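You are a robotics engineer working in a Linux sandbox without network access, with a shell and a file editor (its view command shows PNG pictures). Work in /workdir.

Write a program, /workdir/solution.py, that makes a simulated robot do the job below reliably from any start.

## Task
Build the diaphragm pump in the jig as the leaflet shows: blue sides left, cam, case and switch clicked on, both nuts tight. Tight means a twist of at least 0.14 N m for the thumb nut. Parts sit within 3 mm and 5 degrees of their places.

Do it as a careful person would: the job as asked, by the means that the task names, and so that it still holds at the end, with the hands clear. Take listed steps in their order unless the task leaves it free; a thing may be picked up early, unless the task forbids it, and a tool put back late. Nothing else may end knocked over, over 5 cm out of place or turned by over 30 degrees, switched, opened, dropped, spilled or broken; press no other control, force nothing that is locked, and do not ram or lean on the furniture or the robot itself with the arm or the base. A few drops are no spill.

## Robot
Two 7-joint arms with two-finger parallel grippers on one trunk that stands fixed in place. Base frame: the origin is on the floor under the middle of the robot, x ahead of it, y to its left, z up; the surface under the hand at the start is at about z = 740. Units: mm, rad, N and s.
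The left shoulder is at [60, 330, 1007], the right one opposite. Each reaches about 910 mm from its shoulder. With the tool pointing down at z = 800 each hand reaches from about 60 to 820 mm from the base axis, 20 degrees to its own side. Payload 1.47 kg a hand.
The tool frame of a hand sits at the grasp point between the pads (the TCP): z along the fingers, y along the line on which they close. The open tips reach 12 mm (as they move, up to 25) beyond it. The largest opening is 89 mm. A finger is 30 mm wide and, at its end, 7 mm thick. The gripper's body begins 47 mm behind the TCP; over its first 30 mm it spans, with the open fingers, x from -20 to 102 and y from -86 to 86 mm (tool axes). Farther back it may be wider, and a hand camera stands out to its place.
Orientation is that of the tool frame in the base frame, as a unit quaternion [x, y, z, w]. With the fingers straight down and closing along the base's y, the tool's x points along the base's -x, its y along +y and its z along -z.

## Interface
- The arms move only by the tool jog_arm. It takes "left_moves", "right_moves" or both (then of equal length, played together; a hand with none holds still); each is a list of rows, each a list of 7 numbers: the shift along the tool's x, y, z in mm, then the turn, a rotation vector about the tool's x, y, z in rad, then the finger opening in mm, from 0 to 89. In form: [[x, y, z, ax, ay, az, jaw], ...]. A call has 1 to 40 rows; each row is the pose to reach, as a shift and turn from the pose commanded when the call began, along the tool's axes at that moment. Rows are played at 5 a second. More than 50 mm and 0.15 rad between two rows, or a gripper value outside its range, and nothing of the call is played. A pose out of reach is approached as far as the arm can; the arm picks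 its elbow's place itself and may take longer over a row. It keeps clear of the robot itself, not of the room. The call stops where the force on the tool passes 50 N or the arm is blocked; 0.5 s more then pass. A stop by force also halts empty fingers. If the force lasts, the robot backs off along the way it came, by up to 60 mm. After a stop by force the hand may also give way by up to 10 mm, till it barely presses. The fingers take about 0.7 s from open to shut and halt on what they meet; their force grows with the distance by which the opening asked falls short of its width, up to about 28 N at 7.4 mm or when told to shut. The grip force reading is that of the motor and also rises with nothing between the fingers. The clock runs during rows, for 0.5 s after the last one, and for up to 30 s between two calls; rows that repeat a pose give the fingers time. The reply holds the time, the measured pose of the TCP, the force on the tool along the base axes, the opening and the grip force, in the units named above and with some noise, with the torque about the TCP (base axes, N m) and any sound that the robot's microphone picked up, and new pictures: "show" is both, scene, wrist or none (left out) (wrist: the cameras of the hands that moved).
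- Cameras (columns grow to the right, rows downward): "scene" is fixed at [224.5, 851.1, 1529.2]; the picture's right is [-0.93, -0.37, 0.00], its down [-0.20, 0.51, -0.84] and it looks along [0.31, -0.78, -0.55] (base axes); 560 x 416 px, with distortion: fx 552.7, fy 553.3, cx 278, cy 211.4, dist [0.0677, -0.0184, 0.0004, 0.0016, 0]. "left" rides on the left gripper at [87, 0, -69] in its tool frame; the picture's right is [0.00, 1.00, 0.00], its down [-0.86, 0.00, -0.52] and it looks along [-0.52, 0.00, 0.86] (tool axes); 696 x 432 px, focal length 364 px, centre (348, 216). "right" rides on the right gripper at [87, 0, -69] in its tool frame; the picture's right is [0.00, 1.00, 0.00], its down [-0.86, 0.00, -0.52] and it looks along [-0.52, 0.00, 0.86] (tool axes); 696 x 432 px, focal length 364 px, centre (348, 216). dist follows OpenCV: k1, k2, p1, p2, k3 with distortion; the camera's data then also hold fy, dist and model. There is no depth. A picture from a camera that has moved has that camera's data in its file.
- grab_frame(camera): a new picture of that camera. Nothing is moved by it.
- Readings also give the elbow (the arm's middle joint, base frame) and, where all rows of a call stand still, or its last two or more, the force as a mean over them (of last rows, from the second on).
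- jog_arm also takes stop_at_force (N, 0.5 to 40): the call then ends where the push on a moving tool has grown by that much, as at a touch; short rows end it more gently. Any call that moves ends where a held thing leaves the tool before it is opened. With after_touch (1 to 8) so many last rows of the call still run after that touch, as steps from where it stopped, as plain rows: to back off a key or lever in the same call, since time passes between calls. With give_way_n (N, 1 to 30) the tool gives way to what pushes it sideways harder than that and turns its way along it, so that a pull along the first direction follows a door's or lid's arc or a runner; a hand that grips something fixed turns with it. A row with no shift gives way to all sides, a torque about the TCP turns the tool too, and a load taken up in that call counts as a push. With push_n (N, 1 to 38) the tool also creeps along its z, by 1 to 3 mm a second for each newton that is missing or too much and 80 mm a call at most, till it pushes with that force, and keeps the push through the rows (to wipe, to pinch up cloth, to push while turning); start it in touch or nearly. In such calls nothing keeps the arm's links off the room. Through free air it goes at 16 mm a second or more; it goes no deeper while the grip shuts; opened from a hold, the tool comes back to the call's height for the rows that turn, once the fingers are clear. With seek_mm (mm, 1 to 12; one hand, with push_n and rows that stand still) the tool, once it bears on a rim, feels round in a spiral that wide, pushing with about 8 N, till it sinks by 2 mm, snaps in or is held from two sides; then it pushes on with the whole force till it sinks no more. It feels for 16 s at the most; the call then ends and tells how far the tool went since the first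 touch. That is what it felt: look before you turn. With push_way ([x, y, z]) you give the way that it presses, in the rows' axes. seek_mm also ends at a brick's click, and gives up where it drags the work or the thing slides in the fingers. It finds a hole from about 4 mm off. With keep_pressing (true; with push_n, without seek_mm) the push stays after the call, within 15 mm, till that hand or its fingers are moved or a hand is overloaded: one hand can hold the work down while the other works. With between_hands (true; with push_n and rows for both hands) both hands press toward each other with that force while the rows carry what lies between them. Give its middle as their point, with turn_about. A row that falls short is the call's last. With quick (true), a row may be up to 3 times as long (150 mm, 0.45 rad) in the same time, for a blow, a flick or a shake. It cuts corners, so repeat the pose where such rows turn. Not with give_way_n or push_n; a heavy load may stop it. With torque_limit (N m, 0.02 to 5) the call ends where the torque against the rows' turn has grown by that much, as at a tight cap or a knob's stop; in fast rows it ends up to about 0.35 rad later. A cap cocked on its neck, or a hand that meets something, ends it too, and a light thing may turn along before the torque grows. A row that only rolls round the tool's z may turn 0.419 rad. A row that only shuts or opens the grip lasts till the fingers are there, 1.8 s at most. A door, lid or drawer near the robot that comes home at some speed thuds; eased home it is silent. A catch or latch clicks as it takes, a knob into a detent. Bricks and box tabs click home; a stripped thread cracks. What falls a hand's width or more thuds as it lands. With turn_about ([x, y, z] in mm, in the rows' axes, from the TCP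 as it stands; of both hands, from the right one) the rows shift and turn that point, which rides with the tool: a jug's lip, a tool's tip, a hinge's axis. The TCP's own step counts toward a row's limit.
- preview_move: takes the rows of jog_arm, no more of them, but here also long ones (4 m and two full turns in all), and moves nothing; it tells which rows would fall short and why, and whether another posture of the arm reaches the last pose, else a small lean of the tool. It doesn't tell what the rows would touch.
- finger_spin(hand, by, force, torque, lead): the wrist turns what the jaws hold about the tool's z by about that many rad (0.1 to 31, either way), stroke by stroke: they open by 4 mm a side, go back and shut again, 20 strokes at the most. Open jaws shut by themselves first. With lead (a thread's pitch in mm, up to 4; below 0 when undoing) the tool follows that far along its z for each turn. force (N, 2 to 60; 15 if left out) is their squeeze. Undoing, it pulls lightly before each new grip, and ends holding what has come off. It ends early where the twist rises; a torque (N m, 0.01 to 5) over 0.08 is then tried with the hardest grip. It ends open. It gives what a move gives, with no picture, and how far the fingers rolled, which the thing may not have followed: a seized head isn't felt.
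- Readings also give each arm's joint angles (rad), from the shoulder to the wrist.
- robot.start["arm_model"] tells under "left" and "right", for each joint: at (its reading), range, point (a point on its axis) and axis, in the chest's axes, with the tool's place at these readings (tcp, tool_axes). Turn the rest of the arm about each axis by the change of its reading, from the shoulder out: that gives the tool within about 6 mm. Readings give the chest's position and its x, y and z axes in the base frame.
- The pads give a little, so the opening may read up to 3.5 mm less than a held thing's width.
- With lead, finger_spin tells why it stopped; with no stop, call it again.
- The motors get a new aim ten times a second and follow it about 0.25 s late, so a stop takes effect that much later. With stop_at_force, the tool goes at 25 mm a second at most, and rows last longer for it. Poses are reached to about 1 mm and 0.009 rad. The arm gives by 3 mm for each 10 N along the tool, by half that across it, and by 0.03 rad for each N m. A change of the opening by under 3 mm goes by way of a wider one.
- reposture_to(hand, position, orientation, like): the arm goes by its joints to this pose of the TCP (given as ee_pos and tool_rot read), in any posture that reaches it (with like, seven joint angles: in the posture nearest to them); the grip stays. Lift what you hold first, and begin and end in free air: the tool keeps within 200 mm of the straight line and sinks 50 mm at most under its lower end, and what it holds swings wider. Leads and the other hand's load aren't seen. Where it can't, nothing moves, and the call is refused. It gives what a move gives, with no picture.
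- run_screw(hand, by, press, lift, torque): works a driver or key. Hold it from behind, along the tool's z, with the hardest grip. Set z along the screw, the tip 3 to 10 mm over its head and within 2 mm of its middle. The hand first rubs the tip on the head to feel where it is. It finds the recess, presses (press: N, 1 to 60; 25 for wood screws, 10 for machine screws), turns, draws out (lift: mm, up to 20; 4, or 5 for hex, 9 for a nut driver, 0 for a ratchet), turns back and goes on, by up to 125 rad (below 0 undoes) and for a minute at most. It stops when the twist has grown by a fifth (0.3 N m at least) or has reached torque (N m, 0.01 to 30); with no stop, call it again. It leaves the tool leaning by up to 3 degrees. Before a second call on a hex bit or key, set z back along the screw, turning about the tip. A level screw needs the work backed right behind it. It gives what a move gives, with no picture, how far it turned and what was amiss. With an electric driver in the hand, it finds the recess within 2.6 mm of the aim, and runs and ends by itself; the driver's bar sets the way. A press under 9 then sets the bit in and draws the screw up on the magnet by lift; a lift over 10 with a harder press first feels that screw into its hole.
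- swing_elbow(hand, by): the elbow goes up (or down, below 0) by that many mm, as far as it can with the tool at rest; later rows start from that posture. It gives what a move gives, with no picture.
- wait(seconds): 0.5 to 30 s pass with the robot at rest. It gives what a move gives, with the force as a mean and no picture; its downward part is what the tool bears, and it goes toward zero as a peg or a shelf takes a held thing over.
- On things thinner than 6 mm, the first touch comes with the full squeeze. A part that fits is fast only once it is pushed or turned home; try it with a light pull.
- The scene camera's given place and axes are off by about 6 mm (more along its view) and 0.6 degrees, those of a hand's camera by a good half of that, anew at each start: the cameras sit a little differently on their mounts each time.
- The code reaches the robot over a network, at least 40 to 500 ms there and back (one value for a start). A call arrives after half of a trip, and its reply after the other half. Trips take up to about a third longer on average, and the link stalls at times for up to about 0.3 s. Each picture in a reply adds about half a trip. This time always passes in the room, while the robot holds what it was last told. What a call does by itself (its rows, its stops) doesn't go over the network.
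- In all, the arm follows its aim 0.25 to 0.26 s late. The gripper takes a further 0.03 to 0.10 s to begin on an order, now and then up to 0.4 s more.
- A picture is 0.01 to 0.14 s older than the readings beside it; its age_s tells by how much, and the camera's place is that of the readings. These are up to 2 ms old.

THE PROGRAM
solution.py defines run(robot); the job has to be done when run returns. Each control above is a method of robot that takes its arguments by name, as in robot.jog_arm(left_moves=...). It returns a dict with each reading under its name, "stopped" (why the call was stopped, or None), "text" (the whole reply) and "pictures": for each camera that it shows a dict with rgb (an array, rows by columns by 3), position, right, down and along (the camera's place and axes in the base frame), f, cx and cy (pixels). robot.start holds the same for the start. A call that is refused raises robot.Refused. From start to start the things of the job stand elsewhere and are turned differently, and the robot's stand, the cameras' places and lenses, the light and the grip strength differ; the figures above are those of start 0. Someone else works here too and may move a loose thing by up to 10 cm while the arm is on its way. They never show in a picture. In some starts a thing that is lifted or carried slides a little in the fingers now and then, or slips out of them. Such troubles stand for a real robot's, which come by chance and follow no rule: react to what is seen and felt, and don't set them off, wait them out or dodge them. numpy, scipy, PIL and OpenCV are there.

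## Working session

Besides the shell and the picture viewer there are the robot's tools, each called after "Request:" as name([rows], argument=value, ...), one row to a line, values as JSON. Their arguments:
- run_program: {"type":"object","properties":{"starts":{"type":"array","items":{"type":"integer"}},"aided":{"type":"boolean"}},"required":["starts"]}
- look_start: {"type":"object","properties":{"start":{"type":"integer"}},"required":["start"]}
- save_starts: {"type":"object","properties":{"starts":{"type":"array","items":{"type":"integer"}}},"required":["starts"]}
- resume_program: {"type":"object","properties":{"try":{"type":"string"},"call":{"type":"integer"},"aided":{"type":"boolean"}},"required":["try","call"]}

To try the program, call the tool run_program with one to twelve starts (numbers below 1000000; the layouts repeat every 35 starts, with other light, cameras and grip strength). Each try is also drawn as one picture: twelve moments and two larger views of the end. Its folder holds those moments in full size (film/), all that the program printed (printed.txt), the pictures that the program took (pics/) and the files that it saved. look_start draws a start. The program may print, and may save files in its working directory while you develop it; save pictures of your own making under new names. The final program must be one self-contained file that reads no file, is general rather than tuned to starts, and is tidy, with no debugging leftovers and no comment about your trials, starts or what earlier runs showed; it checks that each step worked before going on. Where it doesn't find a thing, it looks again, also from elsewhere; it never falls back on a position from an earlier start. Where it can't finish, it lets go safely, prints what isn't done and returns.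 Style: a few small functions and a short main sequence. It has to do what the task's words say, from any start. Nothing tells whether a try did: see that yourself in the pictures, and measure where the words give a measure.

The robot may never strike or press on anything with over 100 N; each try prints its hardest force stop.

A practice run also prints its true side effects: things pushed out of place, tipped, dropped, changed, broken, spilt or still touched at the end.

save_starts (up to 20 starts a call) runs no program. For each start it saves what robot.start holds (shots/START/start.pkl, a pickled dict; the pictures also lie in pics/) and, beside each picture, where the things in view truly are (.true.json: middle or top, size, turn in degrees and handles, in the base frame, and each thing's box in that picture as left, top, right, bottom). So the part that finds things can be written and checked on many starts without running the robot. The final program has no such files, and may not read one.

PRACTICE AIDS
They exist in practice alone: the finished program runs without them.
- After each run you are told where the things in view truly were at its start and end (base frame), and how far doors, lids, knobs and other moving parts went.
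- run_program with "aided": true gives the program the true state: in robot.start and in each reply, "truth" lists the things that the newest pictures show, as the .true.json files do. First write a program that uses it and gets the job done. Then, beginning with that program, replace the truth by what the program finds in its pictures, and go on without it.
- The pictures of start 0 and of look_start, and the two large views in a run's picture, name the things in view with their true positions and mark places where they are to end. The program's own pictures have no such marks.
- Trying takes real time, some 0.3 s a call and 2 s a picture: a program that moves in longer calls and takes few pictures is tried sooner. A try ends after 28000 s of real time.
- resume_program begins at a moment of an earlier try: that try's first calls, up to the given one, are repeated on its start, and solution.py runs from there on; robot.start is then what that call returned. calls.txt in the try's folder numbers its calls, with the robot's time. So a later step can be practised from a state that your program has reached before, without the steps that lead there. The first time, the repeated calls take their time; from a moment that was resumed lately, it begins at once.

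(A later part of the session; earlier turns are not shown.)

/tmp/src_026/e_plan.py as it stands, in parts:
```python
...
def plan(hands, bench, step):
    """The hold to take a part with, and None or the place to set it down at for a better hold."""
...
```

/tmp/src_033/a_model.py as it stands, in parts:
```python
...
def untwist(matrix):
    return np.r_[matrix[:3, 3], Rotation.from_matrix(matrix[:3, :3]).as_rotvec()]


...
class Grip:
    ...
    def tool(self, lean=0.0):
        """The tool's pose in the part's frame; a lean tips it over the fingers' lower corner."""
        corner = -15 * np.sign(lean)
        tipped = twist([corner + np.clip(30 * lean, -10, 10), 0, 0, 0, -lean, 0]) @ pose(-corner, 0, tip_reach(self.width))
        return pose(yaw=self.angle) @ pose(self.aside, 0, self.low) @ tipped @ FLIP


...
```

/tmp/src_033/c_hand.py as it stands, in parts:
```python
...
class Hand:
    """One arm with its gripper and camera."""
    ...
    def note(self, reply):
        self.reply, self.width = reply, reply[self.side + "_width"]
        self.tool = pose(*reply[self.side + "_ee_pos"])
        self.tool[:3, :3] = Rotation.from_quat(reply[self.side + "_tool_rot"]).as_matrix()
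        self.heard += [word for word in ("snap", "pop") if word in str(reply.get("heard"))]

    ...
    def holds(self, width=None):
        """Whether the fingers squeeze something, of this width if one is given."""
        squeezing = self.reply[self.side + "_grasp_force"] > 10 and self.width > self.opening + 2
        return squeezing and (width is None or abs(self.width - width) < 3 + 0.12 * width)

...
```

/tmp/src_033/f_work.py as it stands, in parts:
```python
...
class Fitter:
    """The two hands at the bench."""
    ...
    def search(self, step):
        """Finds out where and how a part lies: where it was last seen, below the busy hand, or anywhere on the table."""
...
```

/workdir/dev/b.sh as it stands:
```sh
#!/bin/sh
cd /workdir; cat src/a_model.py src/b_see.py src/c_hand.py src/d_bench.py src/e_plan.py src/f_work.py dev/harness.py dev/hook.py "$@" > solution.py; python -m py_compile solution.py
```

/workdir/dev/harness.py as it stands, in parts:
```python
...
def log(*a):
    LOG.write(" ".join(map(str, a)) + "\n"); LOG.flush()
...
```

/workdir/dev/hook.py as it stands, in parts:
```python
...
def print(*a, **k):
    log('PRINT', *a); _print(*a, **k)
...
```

View /tmp/m.png

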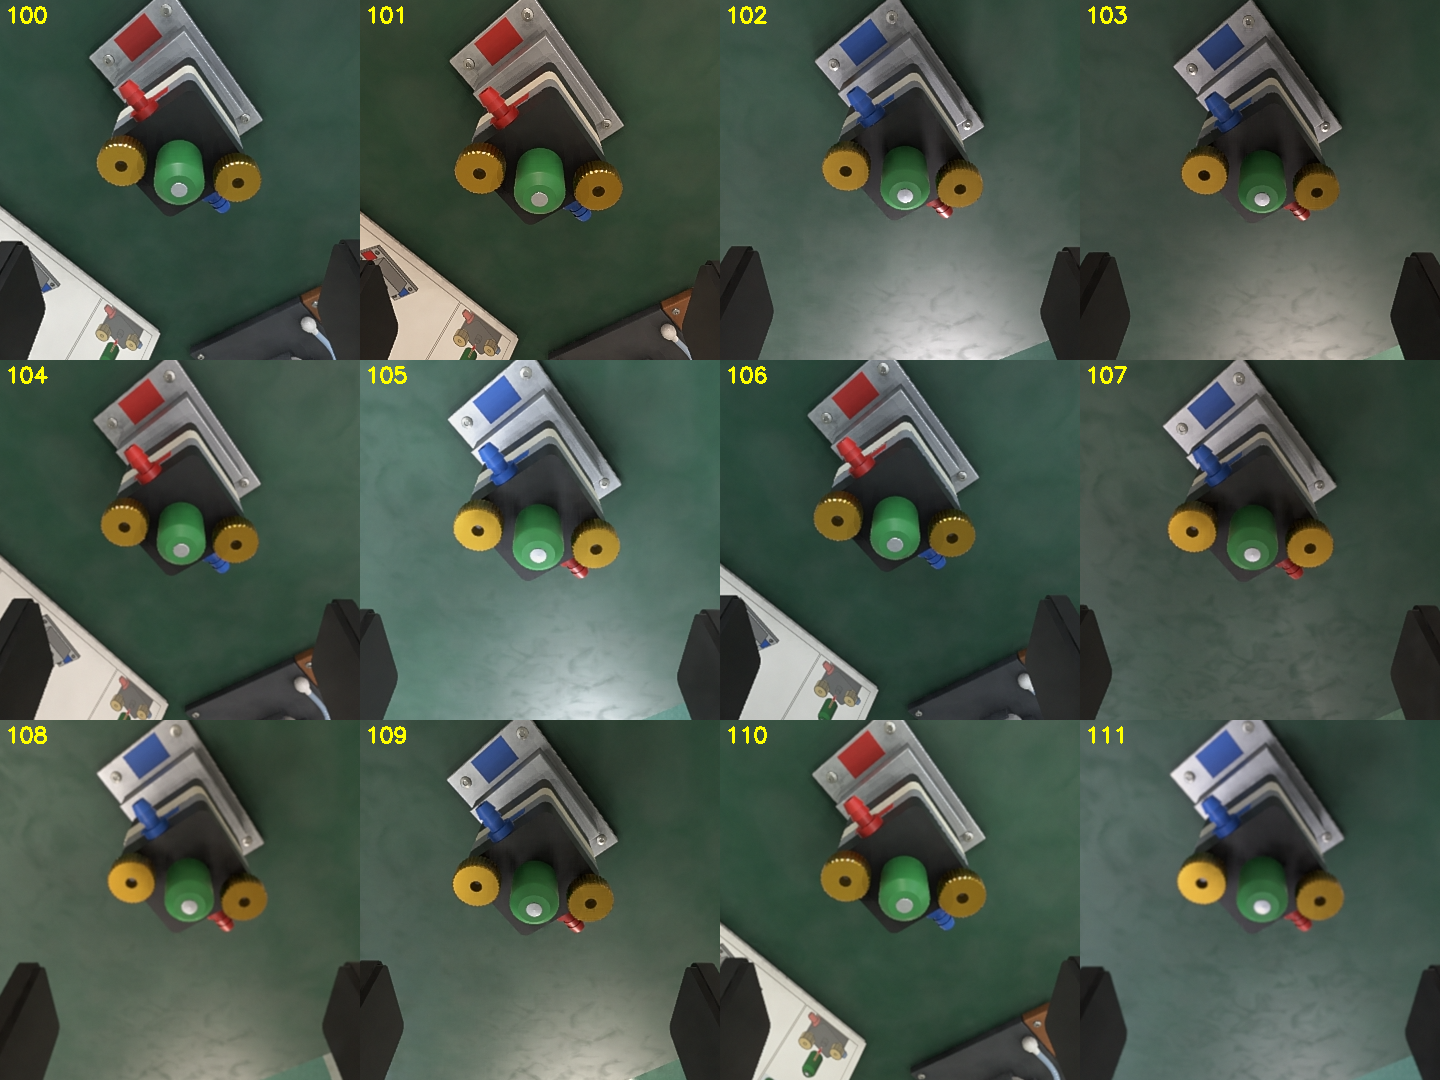

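```bash
cd /workdir; cat > dev/nuts.py <<'E'
import re,glob,sys
for d in sorted(glob.glob(f'/workdir/runs/{sys.argv[1]}_*')):
    out=''
    for l in open(d+'/log.txt'):
        if re.search(r'saved step(9|10) ',l): out+='\n   '
        m=re.search(r'finger_spin.*fingers rolled: ([\d.-]+) strokes: (\d+)(.*)',l)
        if m: out+=f' spin {float(m.group(1)):.0f}'+(' {'+m.group(3).strip()[:int(sys.argv[2])]+'}' if m.group(3).strip() else '')
        m=re.search(r"'torque_limit': ([\d.]+).*T \[(.*?)\] w ([\d.]+) g ([\d.]+) \|(.*)",l)
        if m:
            r=re.search(r'row (\d+)',m.group(5))
            out+=f" | {m.group(1)[1:4]}:{'STOP'+r.group(1) if r else 'T'+m.group(2).split()[2]}"; g=m.group(4)
    print(d.split('/')[-1],'grip',g,out)
E
python dev/nuts.py 033 90
```

```text
033_start100 grip 27.6 
    spin 13 spin 13 spin 12 {stopped: the twist at the wrist rose to the torque asked for} | .17:T0.21 | .17:STOP7 | .25:T0.28 | .25:T0.17 | .25:T0.16
    spin 13 spin 13 spin 11 {stopped: the twist at the wrist rose to the torque asked for} | .17:T0.12 | .17:T0.16 | .17:T0.13 | .17:T0.15 | .17:T0.16 | .17:T0.2 | .17:T0.18 | .17:STOP6 | .25:T0.26 | .25:T0.25 | .25:T0.22
033_start101 grip 28.0 
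    spin 13 spin 13 spin 12 {stopped: the twist at the wrist rose to the torque asked for} | .17:T0.2 | .17:T0.24 | .17:T0.25 | .17:T0.27 | .17:T0.26 | .17:T0.22 | .17:T0.14 | .17:T0.21 | .17:T0.17 | .17:T0.17 | .17:T0.12 | .17:T0.11 | .17:STOP4 | .25:T0.1 | .25:T0.07 | .25:T0.06
    spin 13 spin 13 spin 12 {stopped: the twist at the wrist rose to the torque asked for} | .17:T0.05 | .17:T0.09 | .17:T0.1 | .17:T0.13 | .17:T0.14 | .17:STOP3 | .25:T0.14 | .25:T0.15 | .25:T0.16
033_start102 grip 25.6 
    spin 13 spin 13 spin 12 {stopped: the twist at the wrist rose to the torque asked for} | .17:T0.17 | .17:T0.15 | .17:T0.13 | .17:T0.13 | .17:T0.08 | .17:T0.02 | .17:STOP12 | .25:T0.01 | .25:T0.06 | .25:T0.06
    spin 13 spin 13 spin 12 {stopped: the twist at the wrist rose to the torque asked for} | .17:STOP15 | .25:T0.18 | .25:T0.21 | .25:T0.21
033_start103 grip 28.5 
    spin 13 spin 13 spin 12 {stopped: the twist at the wrist rose to the torque asked for} | .17:T0.24 | .17:T0.19 | .17:T0.19 | .17:T0.14 | .17:STOP10 | .25:T0.15 | .25:T0.09 | .25:T0.07
    spin 13 spin 13 spin 12 {stopped: the twist at the wrist rose to the torque asked for} | .17:STOP4 | .25:T0.15 | .25:T0.15 | .25:T0.19
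033_start104 grip 28.1 
    spin 13 spin 13 spin 12 {stopped: the twist at the wrist rose to the torque asked for} | .17:T0.2 | .17:T0.12 | .17:STOP7 | .25:T0.22 | .25:T0.18 | .25:T0.14
    spin 13 spin 13 spin 12 {stopped: the twist at the wrist rose to the torque asked for} | .17:T0.16 | .17:T0.11 | .17:T0.16 | .17:STOP9 | .25:T0.12 | .25:T0.1 | .25:T0.06
033_start105 grip 27.9 
    spin 13 spin 13 spin 12 {stopped: the twist at the wrist rose to the torque asked for} | .17:STOP5 | .25:T0.12 | .25:T0.05 | .25:T0.08
    spin 13 spin 13 spin 12 {stopped: the twist at the wrist rose to the torque asked for} | .17:T0.22 | .17:T0.18 | .17:T0.19 | .17:T0.15 | .17:T0.21 | .17:T0.09 | .17:STOP10 | .25:T0.1 | .25:STOP12 | .25:T0.09
033_start106 grip 28.0 
    spin 13 spin 13 spin 12 {stopped: the twist at the wrist rose to the torque asked for} | .17:STOP7 | .25:T0.1 | .25:T0.05 | .25:T0.04
    spin 13 spin 13 spin 12 {stopped: the twist at the wrist rose to the torque asked for} | .17:STOP5 | .25:T0.16 | .25:STOP11 | .25:T0.11
033_start107 grip 27.5 
    spin 13 spin 13 spin 12 {stopped: the twist at the wrist rose to the torque asked for} | .17:T0.15 | .17:T0.12 | .17:T0.14 | .17:T0.12 | .17:T0.1 | .17:T0.02 | .17:T0.03 | .17:T-0.03 | .17:T0.02 | .17:T0.06 | .17:T0.03 | .17:T0.03 | .17:STOP14 | .25:T0.08 | .25:T0.06 | .25:T0.09
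    spin 13 spin 13 spin 12 {stopped: the twist at the wrist rose to the torque asked for} | .17:T0.07 | .17:T0.06 | .17:T0.07 | .17:T0.11 | .17:T0.09 | .17:T0.1 | .17:T0.14 | .17:T0.11 | .17:T0.19 | .17:T0.16 | .17:STOP4 | .25:T0.17 | .25:T0.18 | .25:STOP7
033_start108 grip 27.8 
    spin 13 spin 13 spin 12 {stopped: the twist at the wrist rose to the torque asked for} | .17:STOP5 | .25:T0.14 | .25:T0.14 | .25:T0.12
    spin 13 spin 13 spin 12 {stopped: the twist at the wrist rose to the torque asked for} | .17:T0.1 | .17:STOP12 | .25:STOP13 | .25:STOP13 | .25:T0.12
033_start109 grip 27.7 
    spin 13 spin 13 spin 12 {stopped: the twist at the wrist rose to the torque asked for} | .17:T0.1 | .17:STOP14 | .25:STOP15 | .25:T0.12 | .25:T0.08
    spin 13 spin 13 spin 12 {stopped: the twist at the wrist rose to the torque asked for} | .17:T0.15 | .17:T0.11 | .17:T0.19 | .17:STOP21 | .25:STOP21 | .25:T0.24 | .25:T0.18
033_start110 grip 28.1 
    spin 13 spin 13 spin 12 {stopped: the twist at the wrist rose to the torque asked for} | .17:T0.18 | .17:T0.18 | .17:T0.17 | .17:STOP4 | .25:T0.11 | .25:T0.08 | .25:T0.07
    spin 13 spin 13 spin 12 {stopped: the twist at the wrist rose to the torque asked for} | .17:T0.19 | .17:T0.19 | .17:T0.21 | .17:T0.21 | .17:T0.2 | .17:T0.27 | .17:T0.27 | .17:T0.25 | .17:T0.19 | .17:T0.22 | .17:STOP9 | .25:T0.17 | .25:T0.14 | .25:T0.12
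033_start111 grip 28.2 
    spin 13 spin 13 spin 12 {stopped: the twist at the wrist rose to the torque asked for} | .17:STOP3 | .25:T0.18 | .25:T0.27 | .25:T0.16
    spin 13 spin 13 spin 12 {stopped: the twist at the wrist rose to the torque asked for} | .17:STOP4 | .25:T0.18 | .25:T0.19 | .25:T0.24
```

```bash
cd /workdir; cat > /tmp/c.py <<'E'
import re,glob,numpy as np
for d in sorted(glob.glob('/workdir/runs/02[45]*')+glob.glob('/workdir/runs/03*')):
    jig=None;plan=None;L=open(d+'/log.txt').read().split('\n')
    for i,l in enumerate(L):
        m=re.search(r'calibrate \w+ \[ *([\d.-]+) +([\d.-]+)',l)
        if m: jig=np.array([float(m.group(1)),float(m.group(2))])
        m=re.search(r'plan (.*?) (left|right) \[ *([\d.-]+) +([\d.-]+)',l)
        if m: plan=(m.group(1),np.array([float(m.group(3)),float(m.group(4))]))
        if l.startswith('   #') and 'left the tool' in l and jig is not None and plan:
            p=np.array(re.search(r'pos \[(.*?)\]',l).group(1).split(),float)
            nxt=[x for x in L[i:] if re.search('study|== done|Stopped|Not done',x)]
            first=next((x for x in nxt if 'study' in x),'')
            end=next((k for k,x in enumerate(nxt) if 'study' not in x),None)
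            print(d[14:],plan[0][:10],'from start %3.0f to jig %3.0f z %3.0f'%(np.linalg.norm(p[:2]-plan[1]),np.linalg.norm(p[:2]-jig),p[2]),'|',re.sub(r'\s+',' ',first)[6:70],'|',end,nxt[end][:14] if end is not None else '')
E
python /tmp/c.py
```

```text
024_start0 valve plat from start  11 to jig 138 z 898 |  | 0 == done valve 
024_start13 valve plat from start  39 to jig 198 z 899 |  | 0 == done valve 
025_start20 thumb nut from start 253 to jig  21 z 908 |  | 0 == done thumb 
025_start34 motor from start 116 to jig  65 z 835 |  | 0 PRINT Stopped:
025_start4 motor from start  29 to jig 130 z 878 |  | 0 == done motor,
025_start5 pump head from start 208 to jig 300 z 804 |  | 0 == done pump h
025_start5 thumb nut from start   1 to jig 214 z 910 |  | 0 PRINT Stopped:
025_start7 motor from start 283 to jig 165 z 883 |  | 0 == done motor,
025_start7 red outlet from start 234 to jig  19 z 904 |  | 0 PRINT Stopped:
031_start0 red outlet from start 117 to jig  33 z 908 | study fallen [596.25 -14.11 747.14] [-0.62 0.79 -0.01] 0.81 | 7 == done red ou
031_start0 red outlet from start  74 to jig 227 z 893 | study fallen [424.5 49.65 747.01] [-0.14 0.99 -0. ] 0.83 | 4 == done red ou
031_start14 blue inlet from start 422 to jig 261 z 791 | study upright [398.04 6.04 739.79 0. 0. 0. ] 0.67 | 1 == done blue i
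031_start15 crank case from start 136 to jig  15 z 854 | study fallen [554.46 143.1 742.8 ] [0.07 0.07 1. ] 0.6 | 13 == done crank 
031_start15 thumb nut from start 216 to jig  27 z 900 | study upright [536.12 10.08 739.98 -0. -0. -0. ] 0.74 | 1 PRINT Stopped:
031_start3 valve plat from start 168 to jig  48 z 898 | study upright [536.31 -6.66 739.81 -0. -0. -0.8 ] 0.81 | 2 == done valve 
032_start28 crank case from start 120 to jig  65 z 853 | study upright [611.26 221.32 739.66 -0. -0. 0.59] 0.79 | 1 == done crank 
032_start30 diaphragm  from start   2 to jig 219 z 784 | study upright [474.29 -40.57 739.66 -0. 0. 2.2 ] 0.77 | 1 == done diaphr
032_start33 cam from start 269 to jig 166 z 857 | study upright [612.17 -8.43 740.05 -0. 0. 0. ] 0.27 | 3 == done cam, c
032_start33 thumb nut from start  29 to jig 100 z 909 | study upright [ 649.59 -206.82 740.07 0. -0. -0. ] 0.26 | 7 == done thumb 
032_start33 pressure s from start 191 to jig  39 z 909 | study fallen [ 479.33 -158.71 751. ] [ 0.39 -0.92 0.01] 0.74 | 2 == done pressu
033_start100 wobble pla from start  42 to jig  82 z 915 | study upright [780.54 102.2 740.09 0. 0. 0. ] 0.79 | 1 == done wobble
033_start106 valve plat from start 139 to jig 145 z 903 | study upright [541.91 34.03 740.01 0. 0. -1.65] 0.8 | 1 == done valve 
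033_start106 pump head from start 423 to jig 285 z 907 | study upright [531.33 17.54 739.89 -0. -0. 0.95] 0.62 | 1 == done pump h
033_start111 pump head from start  96 to jig 120 z 898 | study upright [ 492.08 -104.37 739.79 -0. -0. -1.88] 0.36 | 2 == done pump h
```

```bash
cd /workdir; cat > dev/x_slip.py <<'E'

# ---- dev only: let go of parts on the way, to exercise the recovery
_drop, _dropped, _rng = [None], set(), []
_play = Hand.play
def _play2(self, poses, opening=None, **o):
    if _drop[0] is None or len(poses) < 6 or o or not self.holds(): return _play(self, poses, opening, **o)
    k = int(_drop[0] * (len(poses) - 3)) + 2; _drop[0] = None
    first = max(0, k - 36)
    if first and _play(self, poses[:first]): return self.reply['stopped']
    part = poses[first:k + 2]
    rows = [[*untwist(inv(self.aim) @ g).tolist(), self.opening if i < len(part) - 2 else min(89, self.width + 5)] for i, g in enumerate(part)]
    self.note(self.robot.jog_arm(**{self.side + '_moves': rows})); self.aim = self.tool
    log('FORCED DROP at', self.tool[:3, 3], 'row', k, 'of', len(poses))
    _play(self, [self.aim] * 4)
    return 'forced drop'
Hand.play = _play2
_insert = Fitter.insert
def _insert2(self, hold):
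    if not _rng: _rng.append(np.random.default_rng(int(abs(hold.hand.robot.start['left_ee_pos'][0] * 10))))
    if hold.step not in _dropped:
        _dropped.add(hold.step)
        if _rng[0].random() < 0.36: _drop[0] = _rng[0].uniform(0.35, 0.95)
    try: _insert(self, hold)
    finally: _drop[0] = None
Fitter.insert = _insert2
E
sh dev/b.sh dev/x_slip.py
```

```text
(no output)
```

Request:
run_program(starts=[42,43,44,45,46,47,48,49,50,51,52,53], aided=true)

```text
start 42: the program ran to its end; ended at 1834 s after 808 calls; force stops 0; side effects: dp nut0 on the floor; picture: runs/034_start42/film.png
truly, at the start (base frame, mm): large motor middle [806.0, 84.0, 772.0], turned -48.0 degrees; wobble plate middle [687.0, 317.0, 748.0], turned -37.0 degrees; diaphragm holder middle [512.0, 247.0, 747.0], turned 36.0 degrees; valve plate middle [699.0, -58.0, 746.0], turned -127.0 degrees; blue inlet valve middle [668.0, 258.0, 748.0], turned 179.0 degrees; red outlet valve middle [631.0, -130.0, 748.0], turned -74.0 degrees; pump head middle [552.0, -82.0, 751.0], turned -71.0 degrees; brass cam middle [720.0, 237.0, 745.0], turned -82.0 degrees; crank case middle [779.0, 220.0, 775.0], turned 94.0 degrees; thumb nut middle [509.0, 115.0, 747.0], turned 138.0 degrees; thumb nut middle [453.0, 94.0, 747.0], turned 136.0 degrees; pressure switch middle [537.0, 6.0, 753.0], turned -152.0 degrees; piped intake weight middle [707.0, 414.0, 757.0], turned 90.0 degrees
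truly, at the end (base frame, mm): large motor middle [660.0, 125.0, 778.0], turned -92.0 degrees; diaphragm holder middle [660.0, 124.0, 817.0], turned 88.0 degrees; valve plate middle [660.0, 124.0, 830.0], turned -92.0 degrees; pump head middle [661.0, 125.0, 848.0], turned -92.0 degrees; crank case middle [660.0, 125.0, 826.0], turned 87.0 degrees; thumb nut middle [869.0, -726.0, 11.0], turned 98.0 degrees; thumb nut middle [642.0, 145.0, 859.0], turned 123.0 degrees; piped intake weight middle [707.0, 414.0, 757.0], turned 90.0 degrees; short intake tube middle [712.0, 464.0, 760.0]; piped bottle collar middle [743.0, 492.0, 770.0], turned -90.0 degrees; leaded lamp plate middle [767.0, 455.0, 770.0], turned -90.0 degrees; short feed tube middle [769.0, 500.0, 773.0]
Mishap: the left hand was stopped on its way.
Mishap: the left hand was stopped on its way.
Mishap: the left hand was stopped on its way.
Mishap: the left hand was stopped on its way.
Mishap: the diaphragm holder slid in the fingers.
Mishap: the left hand was stopped on its way.
Mishap: the left hand was stopped on its way.
Mishap: the left hand was stopped on its way.
Not done: the thumb nut was not found; not fitted: thumb nut, pressure switch.

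start 43: the program ran to its end; ended at 2513 s after 1077 calls; force stops 0; side effects: none; picture: runs/034_start43/film.png
truly, at the start (base frame, mm): large motor middle [762.0, 81.0, 772.0], turned 111.0 degrees; wobble plate middle [663.0, 241.0, 748.0], turned 165.0 degrees; diaphragm holder middle [536.0, 129.0, 747.0], turned -121.0 degrees; valve plate middle [708.0, -28.0, 746.0], turned 13.0 degrees; blue inlet valve middle [492.0, -62.0, 748.0], turned 53.0 degrees; red outlet valve middle [767.0, 1.0, 748.0], turned -18.0 degrees; pump head middle [696.0, -121.0, 751.0], turned -26.0 degrees; brass cam middle [747.0, 160.0, 745.0], turned -44.0 degrees; crank case middle [539.0, 302.0, 775.0], turned 150.0 degrees; thumb nut middle [618.0, -18.0, 747.0], turned 146.0 degrees; thumb nut middle [486.0, 30.0, 747.0], turned -162.0 degrees; pressure switch middle [545.0, -133.0, 753.0], turned 138.0 degrees
truly, at the end (base frame, mm): large motor middle [660.0, 125.0, 778.0], turned -92.0 degrees; diaphragm holder middle [660.0, 125.0, 817.0], turned 88.0 degrees; valve plate middle [660.0, 126.0, 830.0], turned -92.0 degrees; pump head middle [660.0, 126.0, 847.0], turned -93.0 degrees; crank case middle [660.0, 125.0, 826.0], turned 87.0 degrees; thumb nut middle [642.0, 145.0, 859.0], turned -93.0 degrees; thumb nut middle [678.0, 106.0, 859.0], turned -177.0 degrees; pressure switch middle [660.0, 126.0, 865.0], turned -135.0 degrees; piped intake weight middle [707.0, 414.0, 757.0], turned 90.0 degrees; short intake tube middle [712.0, 465.0, 760.0]; piped bottle collar middle [743.0, 492.0, 770.0], turned -90.0 degrees; leaded lamp plate middle [767.0, 455.0, 770.0], turned -90.0 degrees; short feed tube middle [769.0, 500.0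, 773.0]
Mishap: the left hand was stopped on its way.
Mishap: the left hand was stopped on its way.
Mishap: the fingers missed the cam.
Mishap: the left hand was stopped on its way.
Mishap: the left hand was stopped on its way.
Mishap: the left hand was stopped on its way.
Mishap: the left hand was stopped on its way.
Mishap: the right hand was stopped on its way.
Mishap: the left hand was stopped on its way.
Mishap: the left hand was stopped on its way.
The pump is built.

start 44: the program ran to its end; ended at 1510 s after 608 calls; force stops 0; side effects: none; picture: runs/034_start44/film.png
truly, at the start (base frame, mm): large motor middle [613.0, 177.0, 772.0], turned -123.0 degrees; wobble plate middle [678.0, -15.0, 748.0], turned 162.0 degrees; diaphragm holder middle [477.0, 199.0, 747.0], turned -2.0 degrees; valve plate middle [430.0, 103.0, 746.0], turned 141.0 degrees; blue inlet valve middle [735.0, 72.0, 748.0], turned -127.0 degrees; red outlet valve middle [535.0, 116.0, 748.0], turned -33.0 degrees; pump head middle [705.0, -168.0, 751.0], turned 136.0 degrees; brass cam middle [717.0, 122.0, 745.0], turned -115.0 degrees; crank case middle [642.0, 249.0, 775.0], turned -2.0 degrees; thumb nut middle [554.0, -41.0, 747.0], turned -61.0 degrees; thumb nut middle [452.0, -66.0, 747.0], turned -168.0 degrees; pressure switch middle [567.0, -130.0, 753.0], turned -4.0 degrees; piped intake weight middle [657.0, 364.0, 757.0], turned 90.0 degrees; short intake tube middle [662.0, 415.0, 760.0]; leaded lamp plate middle [717.0, 405.0, 770.0], turned -90.0 degrees; piped bottle collar middle [693.0, 442.0, 770.0], turned -90.0 degrees
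truly, at the end (base frame, mm): diaphragm holder middle [609.0, 76.0, 817.0], turned -93.0 degrees; valve plate middle [610.0, 76.0, 830.0], turned -93.0 degrees; pump head middle [610.0, 76.0, 847.0], turned -93.0 degrees; crank case middle [610.0, 75.0, 826.0], turned -93.0 degrees; thumb nut middle [592.0, 96.0, 859.0], turned -116.0 degrees; thumb nut middle [628.0, 55.0, 859.0], turned 142.0 degrees; pressure switch middle [610.0, 76.0, 865.0], turned 83.0 degrees; piped intake weight middle [657.0, 364.0, 757.0], turned 90.0 degrees; short intake tube middle [662.0, 415.0, 760.0]; piped bottle collar middle [693.0, 442.0, 770.0], turned -90.0 degrees; leaded battery cell middle [667.0, 538.0, 765.0], turned -180.0 degrees; pump clamp middle [495.0, 690.0, 752.0], turned -90.0 degrees; leaded lamp plate middle [717.0, 405.0, 770.0], turned -90.0 degrees; black cell wire middle [686.0, 517.0, 757.0]; red cell wire middle [684.0, 522.0, 757.0]; short feed tube middle [719.0, 450.0, 773.0]
Mishap: the left hand was stopped on its way.
Mishap: the right hand was stopped on its way.
Mishap: the fingers missed the red outlet valve.
The pump is built.

start 45: the program ran to its end; ended at 1609 s after 640 calls; force stops 0; side effects: none; picture: runs/034_start45/film.png
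truly, at the start (base frame, mm): large motor middle [511.0, 326.0, 772.0], turned -80.0 degrees; wobble plate middle [455.0, 166.0, 748.0], turned 32.0 degrees; diaphragm holder middle [378.0, 262.0, 747.0], turned -150.0 degrees; valve plate middle [741.0, 285.0, 746.0], turned 155.0 degrees; blue inlet valve middle [687.0, 29.0, 748.0], turned -55.0 degrees; red outlet valve middle [562.0, -110.0, 748.0], turned 95.0 degrees; pump head middle [570.0, 12.0, 751.0], turned 102.0 degrees; brass cam middle [719.0, 126.0, 745.0], turned -177.0 degrees; crank case middle [655.0, 238.0, 775.0], turned 93.0 degrees; thumb nut middle [411.0, 33.0, 747.0], turned 113.0 degrees; thumb nut middle [464.0, -26.0, 747.0], turned -153.0 degrees; pressure switch middle [702.0, -120.0, 753.0], turned -150.0 degrees; piped intake weight middle [657.0, 414.0, 757.0], turned 90.0 degrees; short intake tube middle [662.0, 464.0, 760.0]; piped bottle collar middle [693.0, 492.0, 770.0], turned -90.0 degrees; leaded lamp plate middle [717.0, 455.0, 770.0], turned -90.0 degrees
truly, at the end (base frame, mm): large motor middle [610.0, 125.0, 778.0], turned -93.0 degrees; wobble plate middle [455.0, 166.0, 748.0], turned 32.0 degrees; diaphragm holder middle [378.0, 262.0, 747.0], turned -150.0 degrees; valve plate middle [741.0, 285.0, 746.0], turned 155.0 degrees; blue inlet valve middle [687.0, 29.0, 748.0], turned -55.0 degrees; red outlet valve middle [562.0, -110.0, 748.0], turned 95.0 degrees; pump head middle [570.0, 12.0, 751.0], turned 102.0 degrees; brass cam middle [610.0, 125.0, 805.0], turned -84.0 degrees; crank case middle [610.0, 125.0, 826.0], turned 88.0 degrees; thumb nut middle [411.0, 33.0, 747.0], turned 113.0 degrees; thumb nut middle [464.0, -26.0, 747.0], turned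 -153.0 degrees; pressure switch middle [702.0, -120.0, 753.0], turned -150.0 degrees; piped intake weight middle [657.0, 414.0, 757.0], turned 90.0 degrees; short intake tube middle [662.0, 464.0, 760.0]; piped bottle collar middle [693.0, 492.0, 770.0], turned -90.0 degrees; leaded lamp plate middle [717.0, 455.0, 770.0], turned -90.0 degrees
Mishap: the left hand was stopped on its way.
Mishap: the cam did not click on.
Mishap: the fingers missed the cam.
Mishap: the left hand was stopped on its way.
Mishap: the fingers missed the crank case.
Mishap: the fingers missed the crank case.
Mishap: the fingers missed the crank case.
Mishap: the fingers missed the crank case.
Mishap: the fingers missed the crank case.
Mishap: the fingers missed the crank case.
Mishap: the fingers missed the crank case.
Mishap: the fingers missed the crank case.
Mishap: the fingers missed the crank case.
Mishap: the fingers missed the crank case.
Mishap: the fingers missed the crank case.
Mishap: the fingers missed the crank case.
Mishap: the fingers missed the crank case.
Mishap: the fingers missed the crank case.
Mishap: the fingers missed the crank case.
Not done: the crank case could not be fitted; not fitted: crank case, wobble plate, diaphragm holder, valve plate, blue inlet valve, red outlet valve, pump head, thumb nut, thumb nut, pressure switch.

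start 46: the program ran to its end; ended at 2023 s after 866 calls; force stops 0; side effects: none; picture: runs/034_start46/film.png
truly, at the start (base frame, mm): large motor middle [714.0, 89.0, 772.0], turned 120.0 degrees; wobble plate middle [770.0, -105.0, 748.0], turned -55.0 degrees; diaphragm holder middle [500.0, 83.0, 747.0], turned 162.0 degrees; valve plate middle [561.0, -228.0, 746.0], turned -26.0 degrees; blue inlet valve middle [597.0, 83.0, 748.0], turned 149.0 degrees; red outlet valve middle [794.0, 29.0, 748.0], turned -19.0 degrees; pump head middle [685.0, -207.0, 751.0], turned -9.0 degrees; brass cam middle [746.0, 22.0, 745.0], turned -56.0 degrees; crank case middle [614.0, 150.0, 775.0], turned 16.0 degrees; thumb nut middle [544.0, 7.0, 747.0], turned -116.0 degrees; thumb nut middle [666.0, -117.0, 747.0], turned 86.0 degrees; pressure switch middle [558.0, -60.0, 753.0], turned 140.0 degrees; piped intake weight middle [707.0, 264.0, 757.0], turned 90.0 degrees; short intake tube middle [712.0, 315.0, 760.0]
truly, at the end (base frame, mm): large motor middle [660.0, -24.0, 778.0], turned 90.0 degrees; diaphragm holder middle [660.0, -24.0, 817.0], turned 89.0 degrees; valve plate middle [661.0, -24.0, 830.0], turned -91.0 degrees; blue inlet valve middle [660.0, -13.0, 838.0], turned 126.0 degrees; red outlet valve middle [660.0, -35.0, 838.0], turned -125.0 degrees; pump head middle [375.0, 130.0, 751.0], turned 41.0 degrees; crank case middle [660.0, -24.0, 826.0], turned 89.0 degrees; thumb nut middle [544.0, 7.0, 747.0], turned -116.0 degrees; thumb nut middle [666.0, -117.0, 747.0], turned 86.0 degrees; pressure switch middle [558.0, -60.0, 753.0], turned 140.0 degrees; leaded battery cell middle [717.0, 438.0, 765.0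], turned -180.0 degrees; short intake tube middle [712.0, 315.0, 760.0]; piped intake weight middle [707.0, 264.0, 757.0], turned 90.0 degrees; red cell wire middle [734.0, 422.0, 757.0]; black cell wire middle [736.0, 417.0, 757.0]; piped bottle collar middle [743.0, 342.0, 770.0], turned -90.0 degrees
Mishap: the left hand was stopped on its way.
Mishap: the right hand was stopped on its way.
Mishap: the right hand was stopped on its way.
Not done: the pump head could not be fitted; not fitted: pump head, thumb nut, thumb nut, pressure switch.

start 47: the program ran to its end; ended at 2121 s after 815 calls; force stops 0; side effects: none; picture: runs/034_start47/film.png
truly, at the start (base frame, mm): large motor middle [665.0, 175.0, 772.0], turned -1.0 degrees; wobble plate middle [542.0, -14.0, 748.0], turned -167.0 degrees; diaphragm holder middle [468.0, -21.0, 747.0], turned 106.0 degrees; valve plate middle [682.0, 89.0, 746.0], turned -131.0 degrees; blue inlet valve middle [534.0, 179.0, 748.0], turned -135.0 degrees; red outlet valve middle [687.0, -301.0, 748.0], turned -37.0 degrees; pump head middle [524.0, 80.0, 751.0], turned -94.0 degrees; brass cam middle [712.0, -6.0, 745.0], turned 12.0 degrees; crank case middle [600.0, 144.0, 775.0], turned -84.0 degrees; thumb nut middle [695.0, -112.0, 747.0], turned 92.0 degrees; thumb nut middle [482.0, -180.0, 747.0], turned 65.0 degrees; pressure switch middle [672.0, -180.0, 753.0], turned 34.0 degrees; piped intake weight middle [657.0, 264.0, 757.0], turned 90.0 degrees; short intake tube middle [662.0, 315.0, 760.0]; piped bottle collar middle [693.0, 342.0, 770.0], turned -90.0 degrees; leaded lamp plate middle [717.0, 305.0, 770.0], turned -90.0 degrees
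truly, at the end (base frame, mm): large motor middle [610.0, -24.0, 778.0], turned 90.0 degrees; diaphragm holder middle [610.0, -24.0, 817.0], turned 90.0 degrees; valve plate middle [610.0, -24.0, 830.0], turned -90.0 degrees; blue inlet valve middle [609.0, -13.0, 838.0], turned 98.0 degrees; red outlet valve middle [610.0, -35.0, 838.0], turned -94.0 degrees; pump head middle [571.0, 29.0, 769.0], turned -103.0 degrees; crank case middle [610.0, -24.0, 826.0], turned 90.0 degrees; thumb nut middle [695.0, -112.0, 747.0], turned 92.0 degrees; thumb nut middle [482.0, -180.0, 747.0], turned 65.0 degrees; pressure switch middle [672.0, -180.0, 753.0], turned 34.0 degrees; pump clamp middle [495.0, 590.0, 752.0], turned -90.0 degrees; short intake tube middle [662.0, 315.0, 760.0]; piped intake weight middle [657.0, 264.0, 757.0], turned 90.0 degrees; leaded lamp plate middle [717.0, 305.0, 770.0], turned -90.0 degrees; bare housing half middle [545.0, 655.0, 748.0], turned -90.0 degrees; black lamp wire middle [761.0, 411.0, 759.0]
Mishap: the left hand was stopped on its way.
Mishap: the right hand was stopped on its way.
Mishap: the crank case has been moved.
Mishap: the left hand was stopped on its way.
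Mishap: the left hand was stopped on its way.
Mishap: the left hand was stopped on its way.
Mishap: there is no room to take hold of the pump head.
Mishap: there is no room to take hold of the pump head.
Mishap: there is no room to take hold of the pump head.
Not done: the pump head was not found; not fitted: pump head, thumb nut, thumb nut, pressure switch.

start 48: the program ran to its end; ended at 1924 s after 722 calls; force stops 0; side effects: none; picture: runs/034_start48/film.png
truly, at the start (base frame, mm): large motor middle [507.0, 125.0, 772.0], turned -107.0 degrees; wobble plate middle [614.0, 122.0, 748.0], turned -138.0 degrees; diaphragm holder middle [478.0, -132.0, 747.0], turned 77.0 degrees; valve plate middle [718.0, -204.0, 746.0], turned -162.0 degrees; blue inlet valve middle [545.0, -50.0, 748.0], turned -146.0 degrees; red outlet valve middle [528.0, -197.0, 748.0], turned 110.0 degrees; pump head middle [813.0, -261.0, 751.0], turned -119.0 degrees; brass cam middle [791.0, 24.0, 745.0], turned -36.0 degrees; crank case middle [610.0, 205.0, 775.0], turned 25.0 degrees; thumb nut middle [582.0, -118.0, 747.0], turned -5.0 degrees; thumb nut middle [652.0, -100.0, 747.0], turned -175.0 degrees; pressure switch middle [515.0, -264.0, 753.0], turned 92.0 degrees
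truly, at the end (base frame, mm): large motor middle [660.0, 25.0, 778.0], turned -93.0 degrees; diaphragm holder middle [660.0, 24.0, 817.0], turned 88.0 degrees; valve plate middle [661.0, 25.0, 830.0], turned -92.0 degrees; pump head middle [661.0, 25.0, 847.0], turned -92.0 degrees; crank case middle [660.0, 25.0, 826.0], turned 88.0 degrees; thumb nut middle [642.0, 45.0, 859.0], turned 34.0 degrees; thumb nut middle [678.0, 5.0, 859.0], turned 161.0 degrees; pressure switch middle [661.0, 25.0, 865.0], turned 124.0 degrees; short intake tube middle [712.0, 364.0, 760.0]; piped intake weight middle [707.0, 314.0, 757.0], turned 90.0 degrees; piped bottle collar middle [743.0, 392.0, 770.0], turned -90.0 degrees; red cell wire middle [734.0, 472.0, 757.0]; black cell wire middle [736.0, 467.0, 757.0]; leaded lamp plate middle [767.0, 355.0, 770.0], turned -90.0 degrees; short feed tube middle [769.0, 400.0, 773.0]; leaded pump middle [767.0, 447.0, 770.0], turned -90.0 degrees
Mishap: the left hand was stopped on its way.
Mishap: the left hand was stopped on its way.
Mishap: the left hand was stopped on its way.
Mishap: the thumb nut slipped out of the fingers.
The pump is built.

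start 49: the program ran to its end; ended at 1888 s after 637 calls; force stops 0; side effects: none; picture: runs/034_start49/film.png
truly, at the start (base frame, mm): large motor middle [590.0, 61.0, 772.0], turned 93.0 degrees; wobble plate middle [444.0, 222.0, 748.0], turned -165.0 degrees; diaphragm holder middle [490.0, 94.0, 747.0], turned -81.0 degrees; valve plate middle [475.0, -63.0, 746.0], turned 18.0 degrees; blue inlet valve middle [793.0, 160.0, 748.0], turned -129.0 degrees; red outlet valve middle [751.0, -156.0, 748.0], turned 91.0 degrees; pump head middle [476.0, -204.0, 751.0], turned 7.0 degrees; brass cam middle [779.0, 30.0, 745.0], turned 45.0 degrees; crank case middle [649.0, 187.0, 775.0], turned 83.0 degrees; thumb nut middle [505.0, 29.0, 747.0], turned 49.0 degrees; thumb nut middle [612.0, -86.0, 747.0], turned -158.0 degrees; pressure switch middle [645.0, -166.0, 753.0], turned -102.0 degrees; piped intake weight middle [707.0, 314.0, 757.0], turned 90.0 degrees
truly, at the end (base frame, mm): diaphragm holder middle [660.0, 25.0, 817.0], turned -93.0 degrees; valve plate middle [660.0, 25.0, 830.0], turned -93.0 degrees; pump head middle [660.0, 25.0, 847.0], turned -93.0 degrees; crank case middle [660.0, 25.0, 826.0], turned 87.0 degrees; thumb nut middle [642.0, 45.0, 859.0], turned -16.0 degrees; thumb nut middle [678.0, 5.0, 859.0], turned 155.0 degrees; pressure switch middle [659.0, 25.0, 865.0], turned -83.0 degrees; short intake tube middle [712.0, 365.0, 760.0]; piped intake weight middle [707.0, 314.0, 757.0], turned 90.0 degrees; piped bottle collar middle [743.0, 392.0, 770.0], turned -90.0 degrees; red cell wire middle [734.0, 472.0, 757.0]; black cell wire middle [736.0, 467.0, 757.0]; leaded lamp plate middle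 [767.0, 355.0, 770.0], turned -90.0 degrees; short feed tube middle [769.0, 400.0, 773.0]; leaded pump middle [767.0, 448.0, 770.0], turned -90.0 degrees
Mishap: the fingers missed the cam.
Mishap: the left hand was stopped on its way.
Mishap: the crank case slid in the fingers.
Mishap: the left hand was stopped on its way.
Mishap: the left hand was stopped on its way.
The pump is built.

start 50: the program ran to its end; ended at 1867 s after 788 calls; force stops 0; side effects: none; picture: runs/034_start50/film.png
truly, at the start (base frame, mm): large motor middle [679.0, 241.0, 772.0], turned 101.0 degrees; wobble plate middle [522.0, 96.0, 748.0], turned 177.0 degrees; diaphragm holder middle [481.0, 183.0, 747.0], turned 24.0 degrees; valve plate middle [757.0, -176.0, 746.0], turned -101.0 degrees; blue inlet valve middle [614.0, -257.0, 748.0], turned 72.0 degrees; red outlet valve middle [590.0, 112.0, 748.0], turned 33.0 degrees; pump head middle [725.0, 54.0, 751.0], turned -108.0 degrees; brass cam middle [746.0, 154.0, 745.0], turned -23.0 degrees; crank case middle [593.0, 175.0, 775.0], turned -73.0 degrees; thumb nut middle [533.0, 32.0, 747.0], turned 155.0 degrees; thumb nut middle [440.0, 3.0, 747.0], turned 8.0 degrees; pressure switch middle [614.0, -135.0, 753.0], turned -25.0 degrees; piped intake weight middle [657.0, 314.0, 757.0], turned 90.0 degrees; short intake tube middle [662.0, 365.0, 760.0]; piped bottle collar middle [693.0, 392.0, 770.0], turned -90.0 degrees; leaded lamp plate middle [717.0, 355.0, 770.0], turned -90.0 degrees
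truly, at the end (base frame, mm): pump head middle [610.0, 25.0, 847.0], turned -93.0 degrees; pressure switch middle [610.0, 25.0, 865.0], turned -92.0 degrees; short intake tube middle [662.0, 365.0, 760.0]; piped intake weight middle [657.0, 314.0, 757.0], turned 90.0 degrees; piped bottle collar middle [693.0, 392.0, 770.0], turned -90.0 degrees; short feed tube middle [719.0, 400.0, 773.0]; leaded lamp plate middle [717.0, 355.0, 770.0], turned -90.0 degrees; black lamp wire middle [761.0, 461.0, 759.0]; red lamp wire middle [767.0, 460.0, 757.0]
Mishap: the left hand was stopped on its way.
Mishap: the left hand was stopped on its way.
Mishap: the right hand was stopped on its way.
Mishap: the right hand was stopped on its way.
The pump is built.

start 51: the program ran to its end; ended at 2055 s after 723 calls; force stops 0; side effects: none; picture: runs/034_start51/film.png
truly, at the start (base frame, mm): large motor middle [765.0, -73.0, 772.0], turned -94.0 degrees; wobble plate middle [716.0, -154.0, 748.0], turned 41.0 degrees; diaphragm holder middle [522.0, 159.0, 747.0], turned 113.0 degrees; valve plate middle [420.0, -131.0, 746.0], turned 141.0 degrees; blue inlet valve middle [530.0, -152.0, 748.0], turned -86.0 degrees; red outlet valve middle [604.0, -292.0, 748.0], turned 98.0 degrees; pump head middle [705.0, -241.0, 751.0], turned -106.0 degrees; brass cam middle [818.0, 123.0, 745.0], turned 153.0 degrees; crank case middle [680.0, 135.0, 775.0], turned -99.0 degrees; thumb nut middle [473.0, 16.0, 747.0], turned 158.0 degrees; thumb nut middle [531.0, -97.0, 747.0], turned 72.0 degrees; pressure switch middle [533.0, -35.0, 753.0], turned -74.0 degrees
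truly, at the end (base frame, mm): large motor middle [660.0, -25.0, 778.0], turned -91.0 degrees; wobble plate middle [661.0, -24.0, 813.0], turned 86.0 degrees; diaphragm holder middle [481.0, -245.0, 747.0], turned -4.0 degrees; valve plate middle [420.0, -131.0, 746.0], turned 141.0 degrees; blue inlet valve middle [530.0, -152.0, 748.0], turned -86.0 degrees; red outlet valve middle [604.0, -292.0, 748.0], turned 98.0 degrees; pump head middle [705.0, -241.0, 751.0], turned -106.0 degrees; crank case middle [660.0, -25.0, 826.0], turned -89.0 degrees; thumb nut middle [473.0, 16.0, 747.0], turned 158.0 degrees; thumb nut middle [531.0, -97.0, 747.0], turned 72.0 degrees; pressure switch middle [533.0, -35.0, 753.0], turned -74.0 degrees; short intake tube middle [712.0, 315.0, 760.0]; piped intake weight middle [707.0, 264.0, 757.0], turned 90.0 degrees; leaded lamp plate middle [767.0, 305.0, 770.0], turned -90.0 degrees
Mishap: the right hand was stopped on its way.
Mishap: the fingers missed the cam.
Mishap: the left hand was stopped on its way.
Mishap: the left hand was stopped on its way.
Not done: the diaphragm holder could not be fitted; not fitted: diaphragm holder, valve plate, blue inlet valve, red outlet valve, pump head, thumb nut, thumb nut, pressure switch.

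start 52: the program ran to its end; ended at 1811 s after 699 calls; force stops 0; side effects: none; picture: runs/034_start52/film.png
truly, at the start (base frame, mm): large motor middle [581.0, -147.0, 772.0], turned -167.0 degrees; wobble plate middle [671.0, 69.0, 748.0], turned 80.0 degrees; diaphragm holder middle [473.0, 26.0, 747.0], turned 2.0 degrees; valve plate middle [593.0, -245.0, 746.0], turned -8.0 degrees; blue inlet valve middle [664.0, 234.0, 748.0], turned 18.0 degrees; red outlet valve middle [526.0, -102.0, 748.0], turned 91.0 degrees; pump head middle [700.0, -178.0, 751.0], turned -130.0 degrees; brass cam middle [533.0, 98.0, 745.0], turned -111.0 degrees; crank case middle [634.0, 159.0, 775.0], turned -76.0 degrees; thumb nut middle [563.0, -87.0, 747.0], turned -178.0 degrees; thumb nut middle [617.0, -80.0, 747.0], turned 100.0 degrees; pressure switch middle [372.0, -151.0, 753.0], turned -121.0 degrees; piped intake weight middle [657.0, 314.0, 757.0], turned 90.0 degrees; short intake tube middle [662.0, 365.0, 760.0]; pump leaflet middle [876.0, 41.0, 873.0], turned -93.0 degrees; leaded lamp plate middle [717.0, 355.0, 770.0], turned -90.0 degrees
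truly, at the end (base frame, mm): diaphragm holder middle [610.0, 26.0, 817.0], turned 89.0 degrees; valve plate middle [610.0, 26.0, 830.0], turned -91.0 degrees; pump head middle [611.0, 26.0, 847.0], turned -90.0 degrees; crank case middle [610.0, 25.0, 826.0], turned -91.0 degrees; thumb nut middle [629.0, 6.0, 859.0], turned 148.0 degrees; thumb nut middle [591.0, 45.0, 859.0], turned 69.0 degrees; pressure switch middle [611.0, 26.0, 865.0], turned -177.0 degrees; pump clamp middle [495.0, 640.0, 752.0], turned -90.0 degrees; short intake tube middle [662.0, 365.0, 760.0]; piped intake weight middle [657.0, 314.0, 757.0], turned 90.0 degrees; leaded battery cell middle [667.0, 488.0, 765.0], turned -180.0 degrees; piped bottle collar middle [693.0, 392.0, 770.0], turned -90.0 degrees; red cell wire middle [684.0, 472.0, 757.0]; black cell wire middle [686.0, 467.0, 757.0]; short feed tube middle [719.0, 400.0, 773.0]; leaded lamp plate middle [717.0, 355.0, 770.0], turned -90.0 degrees
Mishap: the right hand was stopped on its way.
Mishap: the left hand was stopped on its way.
Mishap: the left hand was stopped on its way.
Mishap: the right hand was stopped on its way.
The pump is built.

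start 53: the program ran to its end; ended at 1443 s after 582 calls; force stops 0; side effects: none; picture: runs/034_start53/film.png
truly, at the start (base frame, mm): large motor middle [676.0, 110.0, 772.0], turned -170.0 degrees; wobble plate middle [523.0, -163.0, 748.0], turned -178.0 degrees; diaphragm holder middle [385.0, 11.0, 747.0], turned 93.0 degrees; valve plate middle [723.0, -63.0, 746.0], turned -178.0 degrees; blue inlet valve middle [719.0, -264.0, 748.0], turned -148.0 degrees; red outlet valve middle [572.0, -333.0, 748.0], turned 33.0 degrees; pump head middle [437.0, -227.0, 751.0], turned -138.0 degrees; brass cam middle [685.0, 63.0, 745.0], turned -3.0 degrees; crank case middle [600.0, 91.0, 775.0], turned 177.0 degrees; thumb nut middle [517.0, -115.0, 747.0], turned 112.0 degrees; thumb nut middle [635.0, -196.0, 747.0], turned 71.0 degrees; pressure switch middle [557.0, -226.0, 753.0], turned 145.0 degrees; piped intake weight middle [657.0, 214.0, 757.0], turned 90.0 degrees; short intake tube middle [662.0, 265.0, 760.0]; piped bottle collar middle [693.0, 292.0, 770.0], turned -90.0 degrees; leaded lamp plate middle [717.0, 255.0, 770.0], turned -90.0 degrees
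truly, at the end (base frame, mm): large motor middle [610.0, -74.0, 778.0], turned -90.0 degrees; wobble plate middle [608.0, -75.0, 814.0], turned 157.0 degrees; diaphragm holder middle [592.0, -65.0, 845.0], turned 71.0 degrees; valve plate middle [723.0, -63.0, 746.0], turned -178.0 degrees; blue inlet valve middle [719.0, -264.0, 748.0], turned -148.0 degrees; red outlet valve middle [572.0, -333.0, 748.0], turned 33.0 degrees; pump head middle [437.0, -227.0, 751.0], turned -138.0 degrees; crank case middle [610.0, -74.0, 826.0], turned 90.0 degrees; thumb nut middle [517.0, -115.0, 747.0], turned 112.0 degrees; thumb nut middle [635.0, -196.0, 747.0], turned 71.0 degrees; pressure switch middle [557.0, -226.0, 753.0], turned 145.0 degrees; pump clamp middle [495.0, 540.0, 752.0], turned -90.0 degrees; leaded battery cell middle [667.0, 388.0, 765.0], turned -180.0 degrees; short intake tube middle [662.0, 265.0, 760.0]; bare housing half middle [545.0, 605.0, 748.0], turned -90.0 degrees; piped intake weight middle [657.0, 214.0, 757.0], turned 90.0 degrees
Mishap: the left hand was stopped on its way.
Mishap: the right hand was stopped on its way.
Mishap: the wobble plate has been moved.
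Mishap: the right hand was stopped on its way.
Mishap: the right hand was stopped on its way.
Not done: the diaphragm holder was not found; not fitted: diaphragm holder, valve plate, blue inlet valve, red outlet valve, pump head, thumb nut, thumb nut, pressure switch.
```

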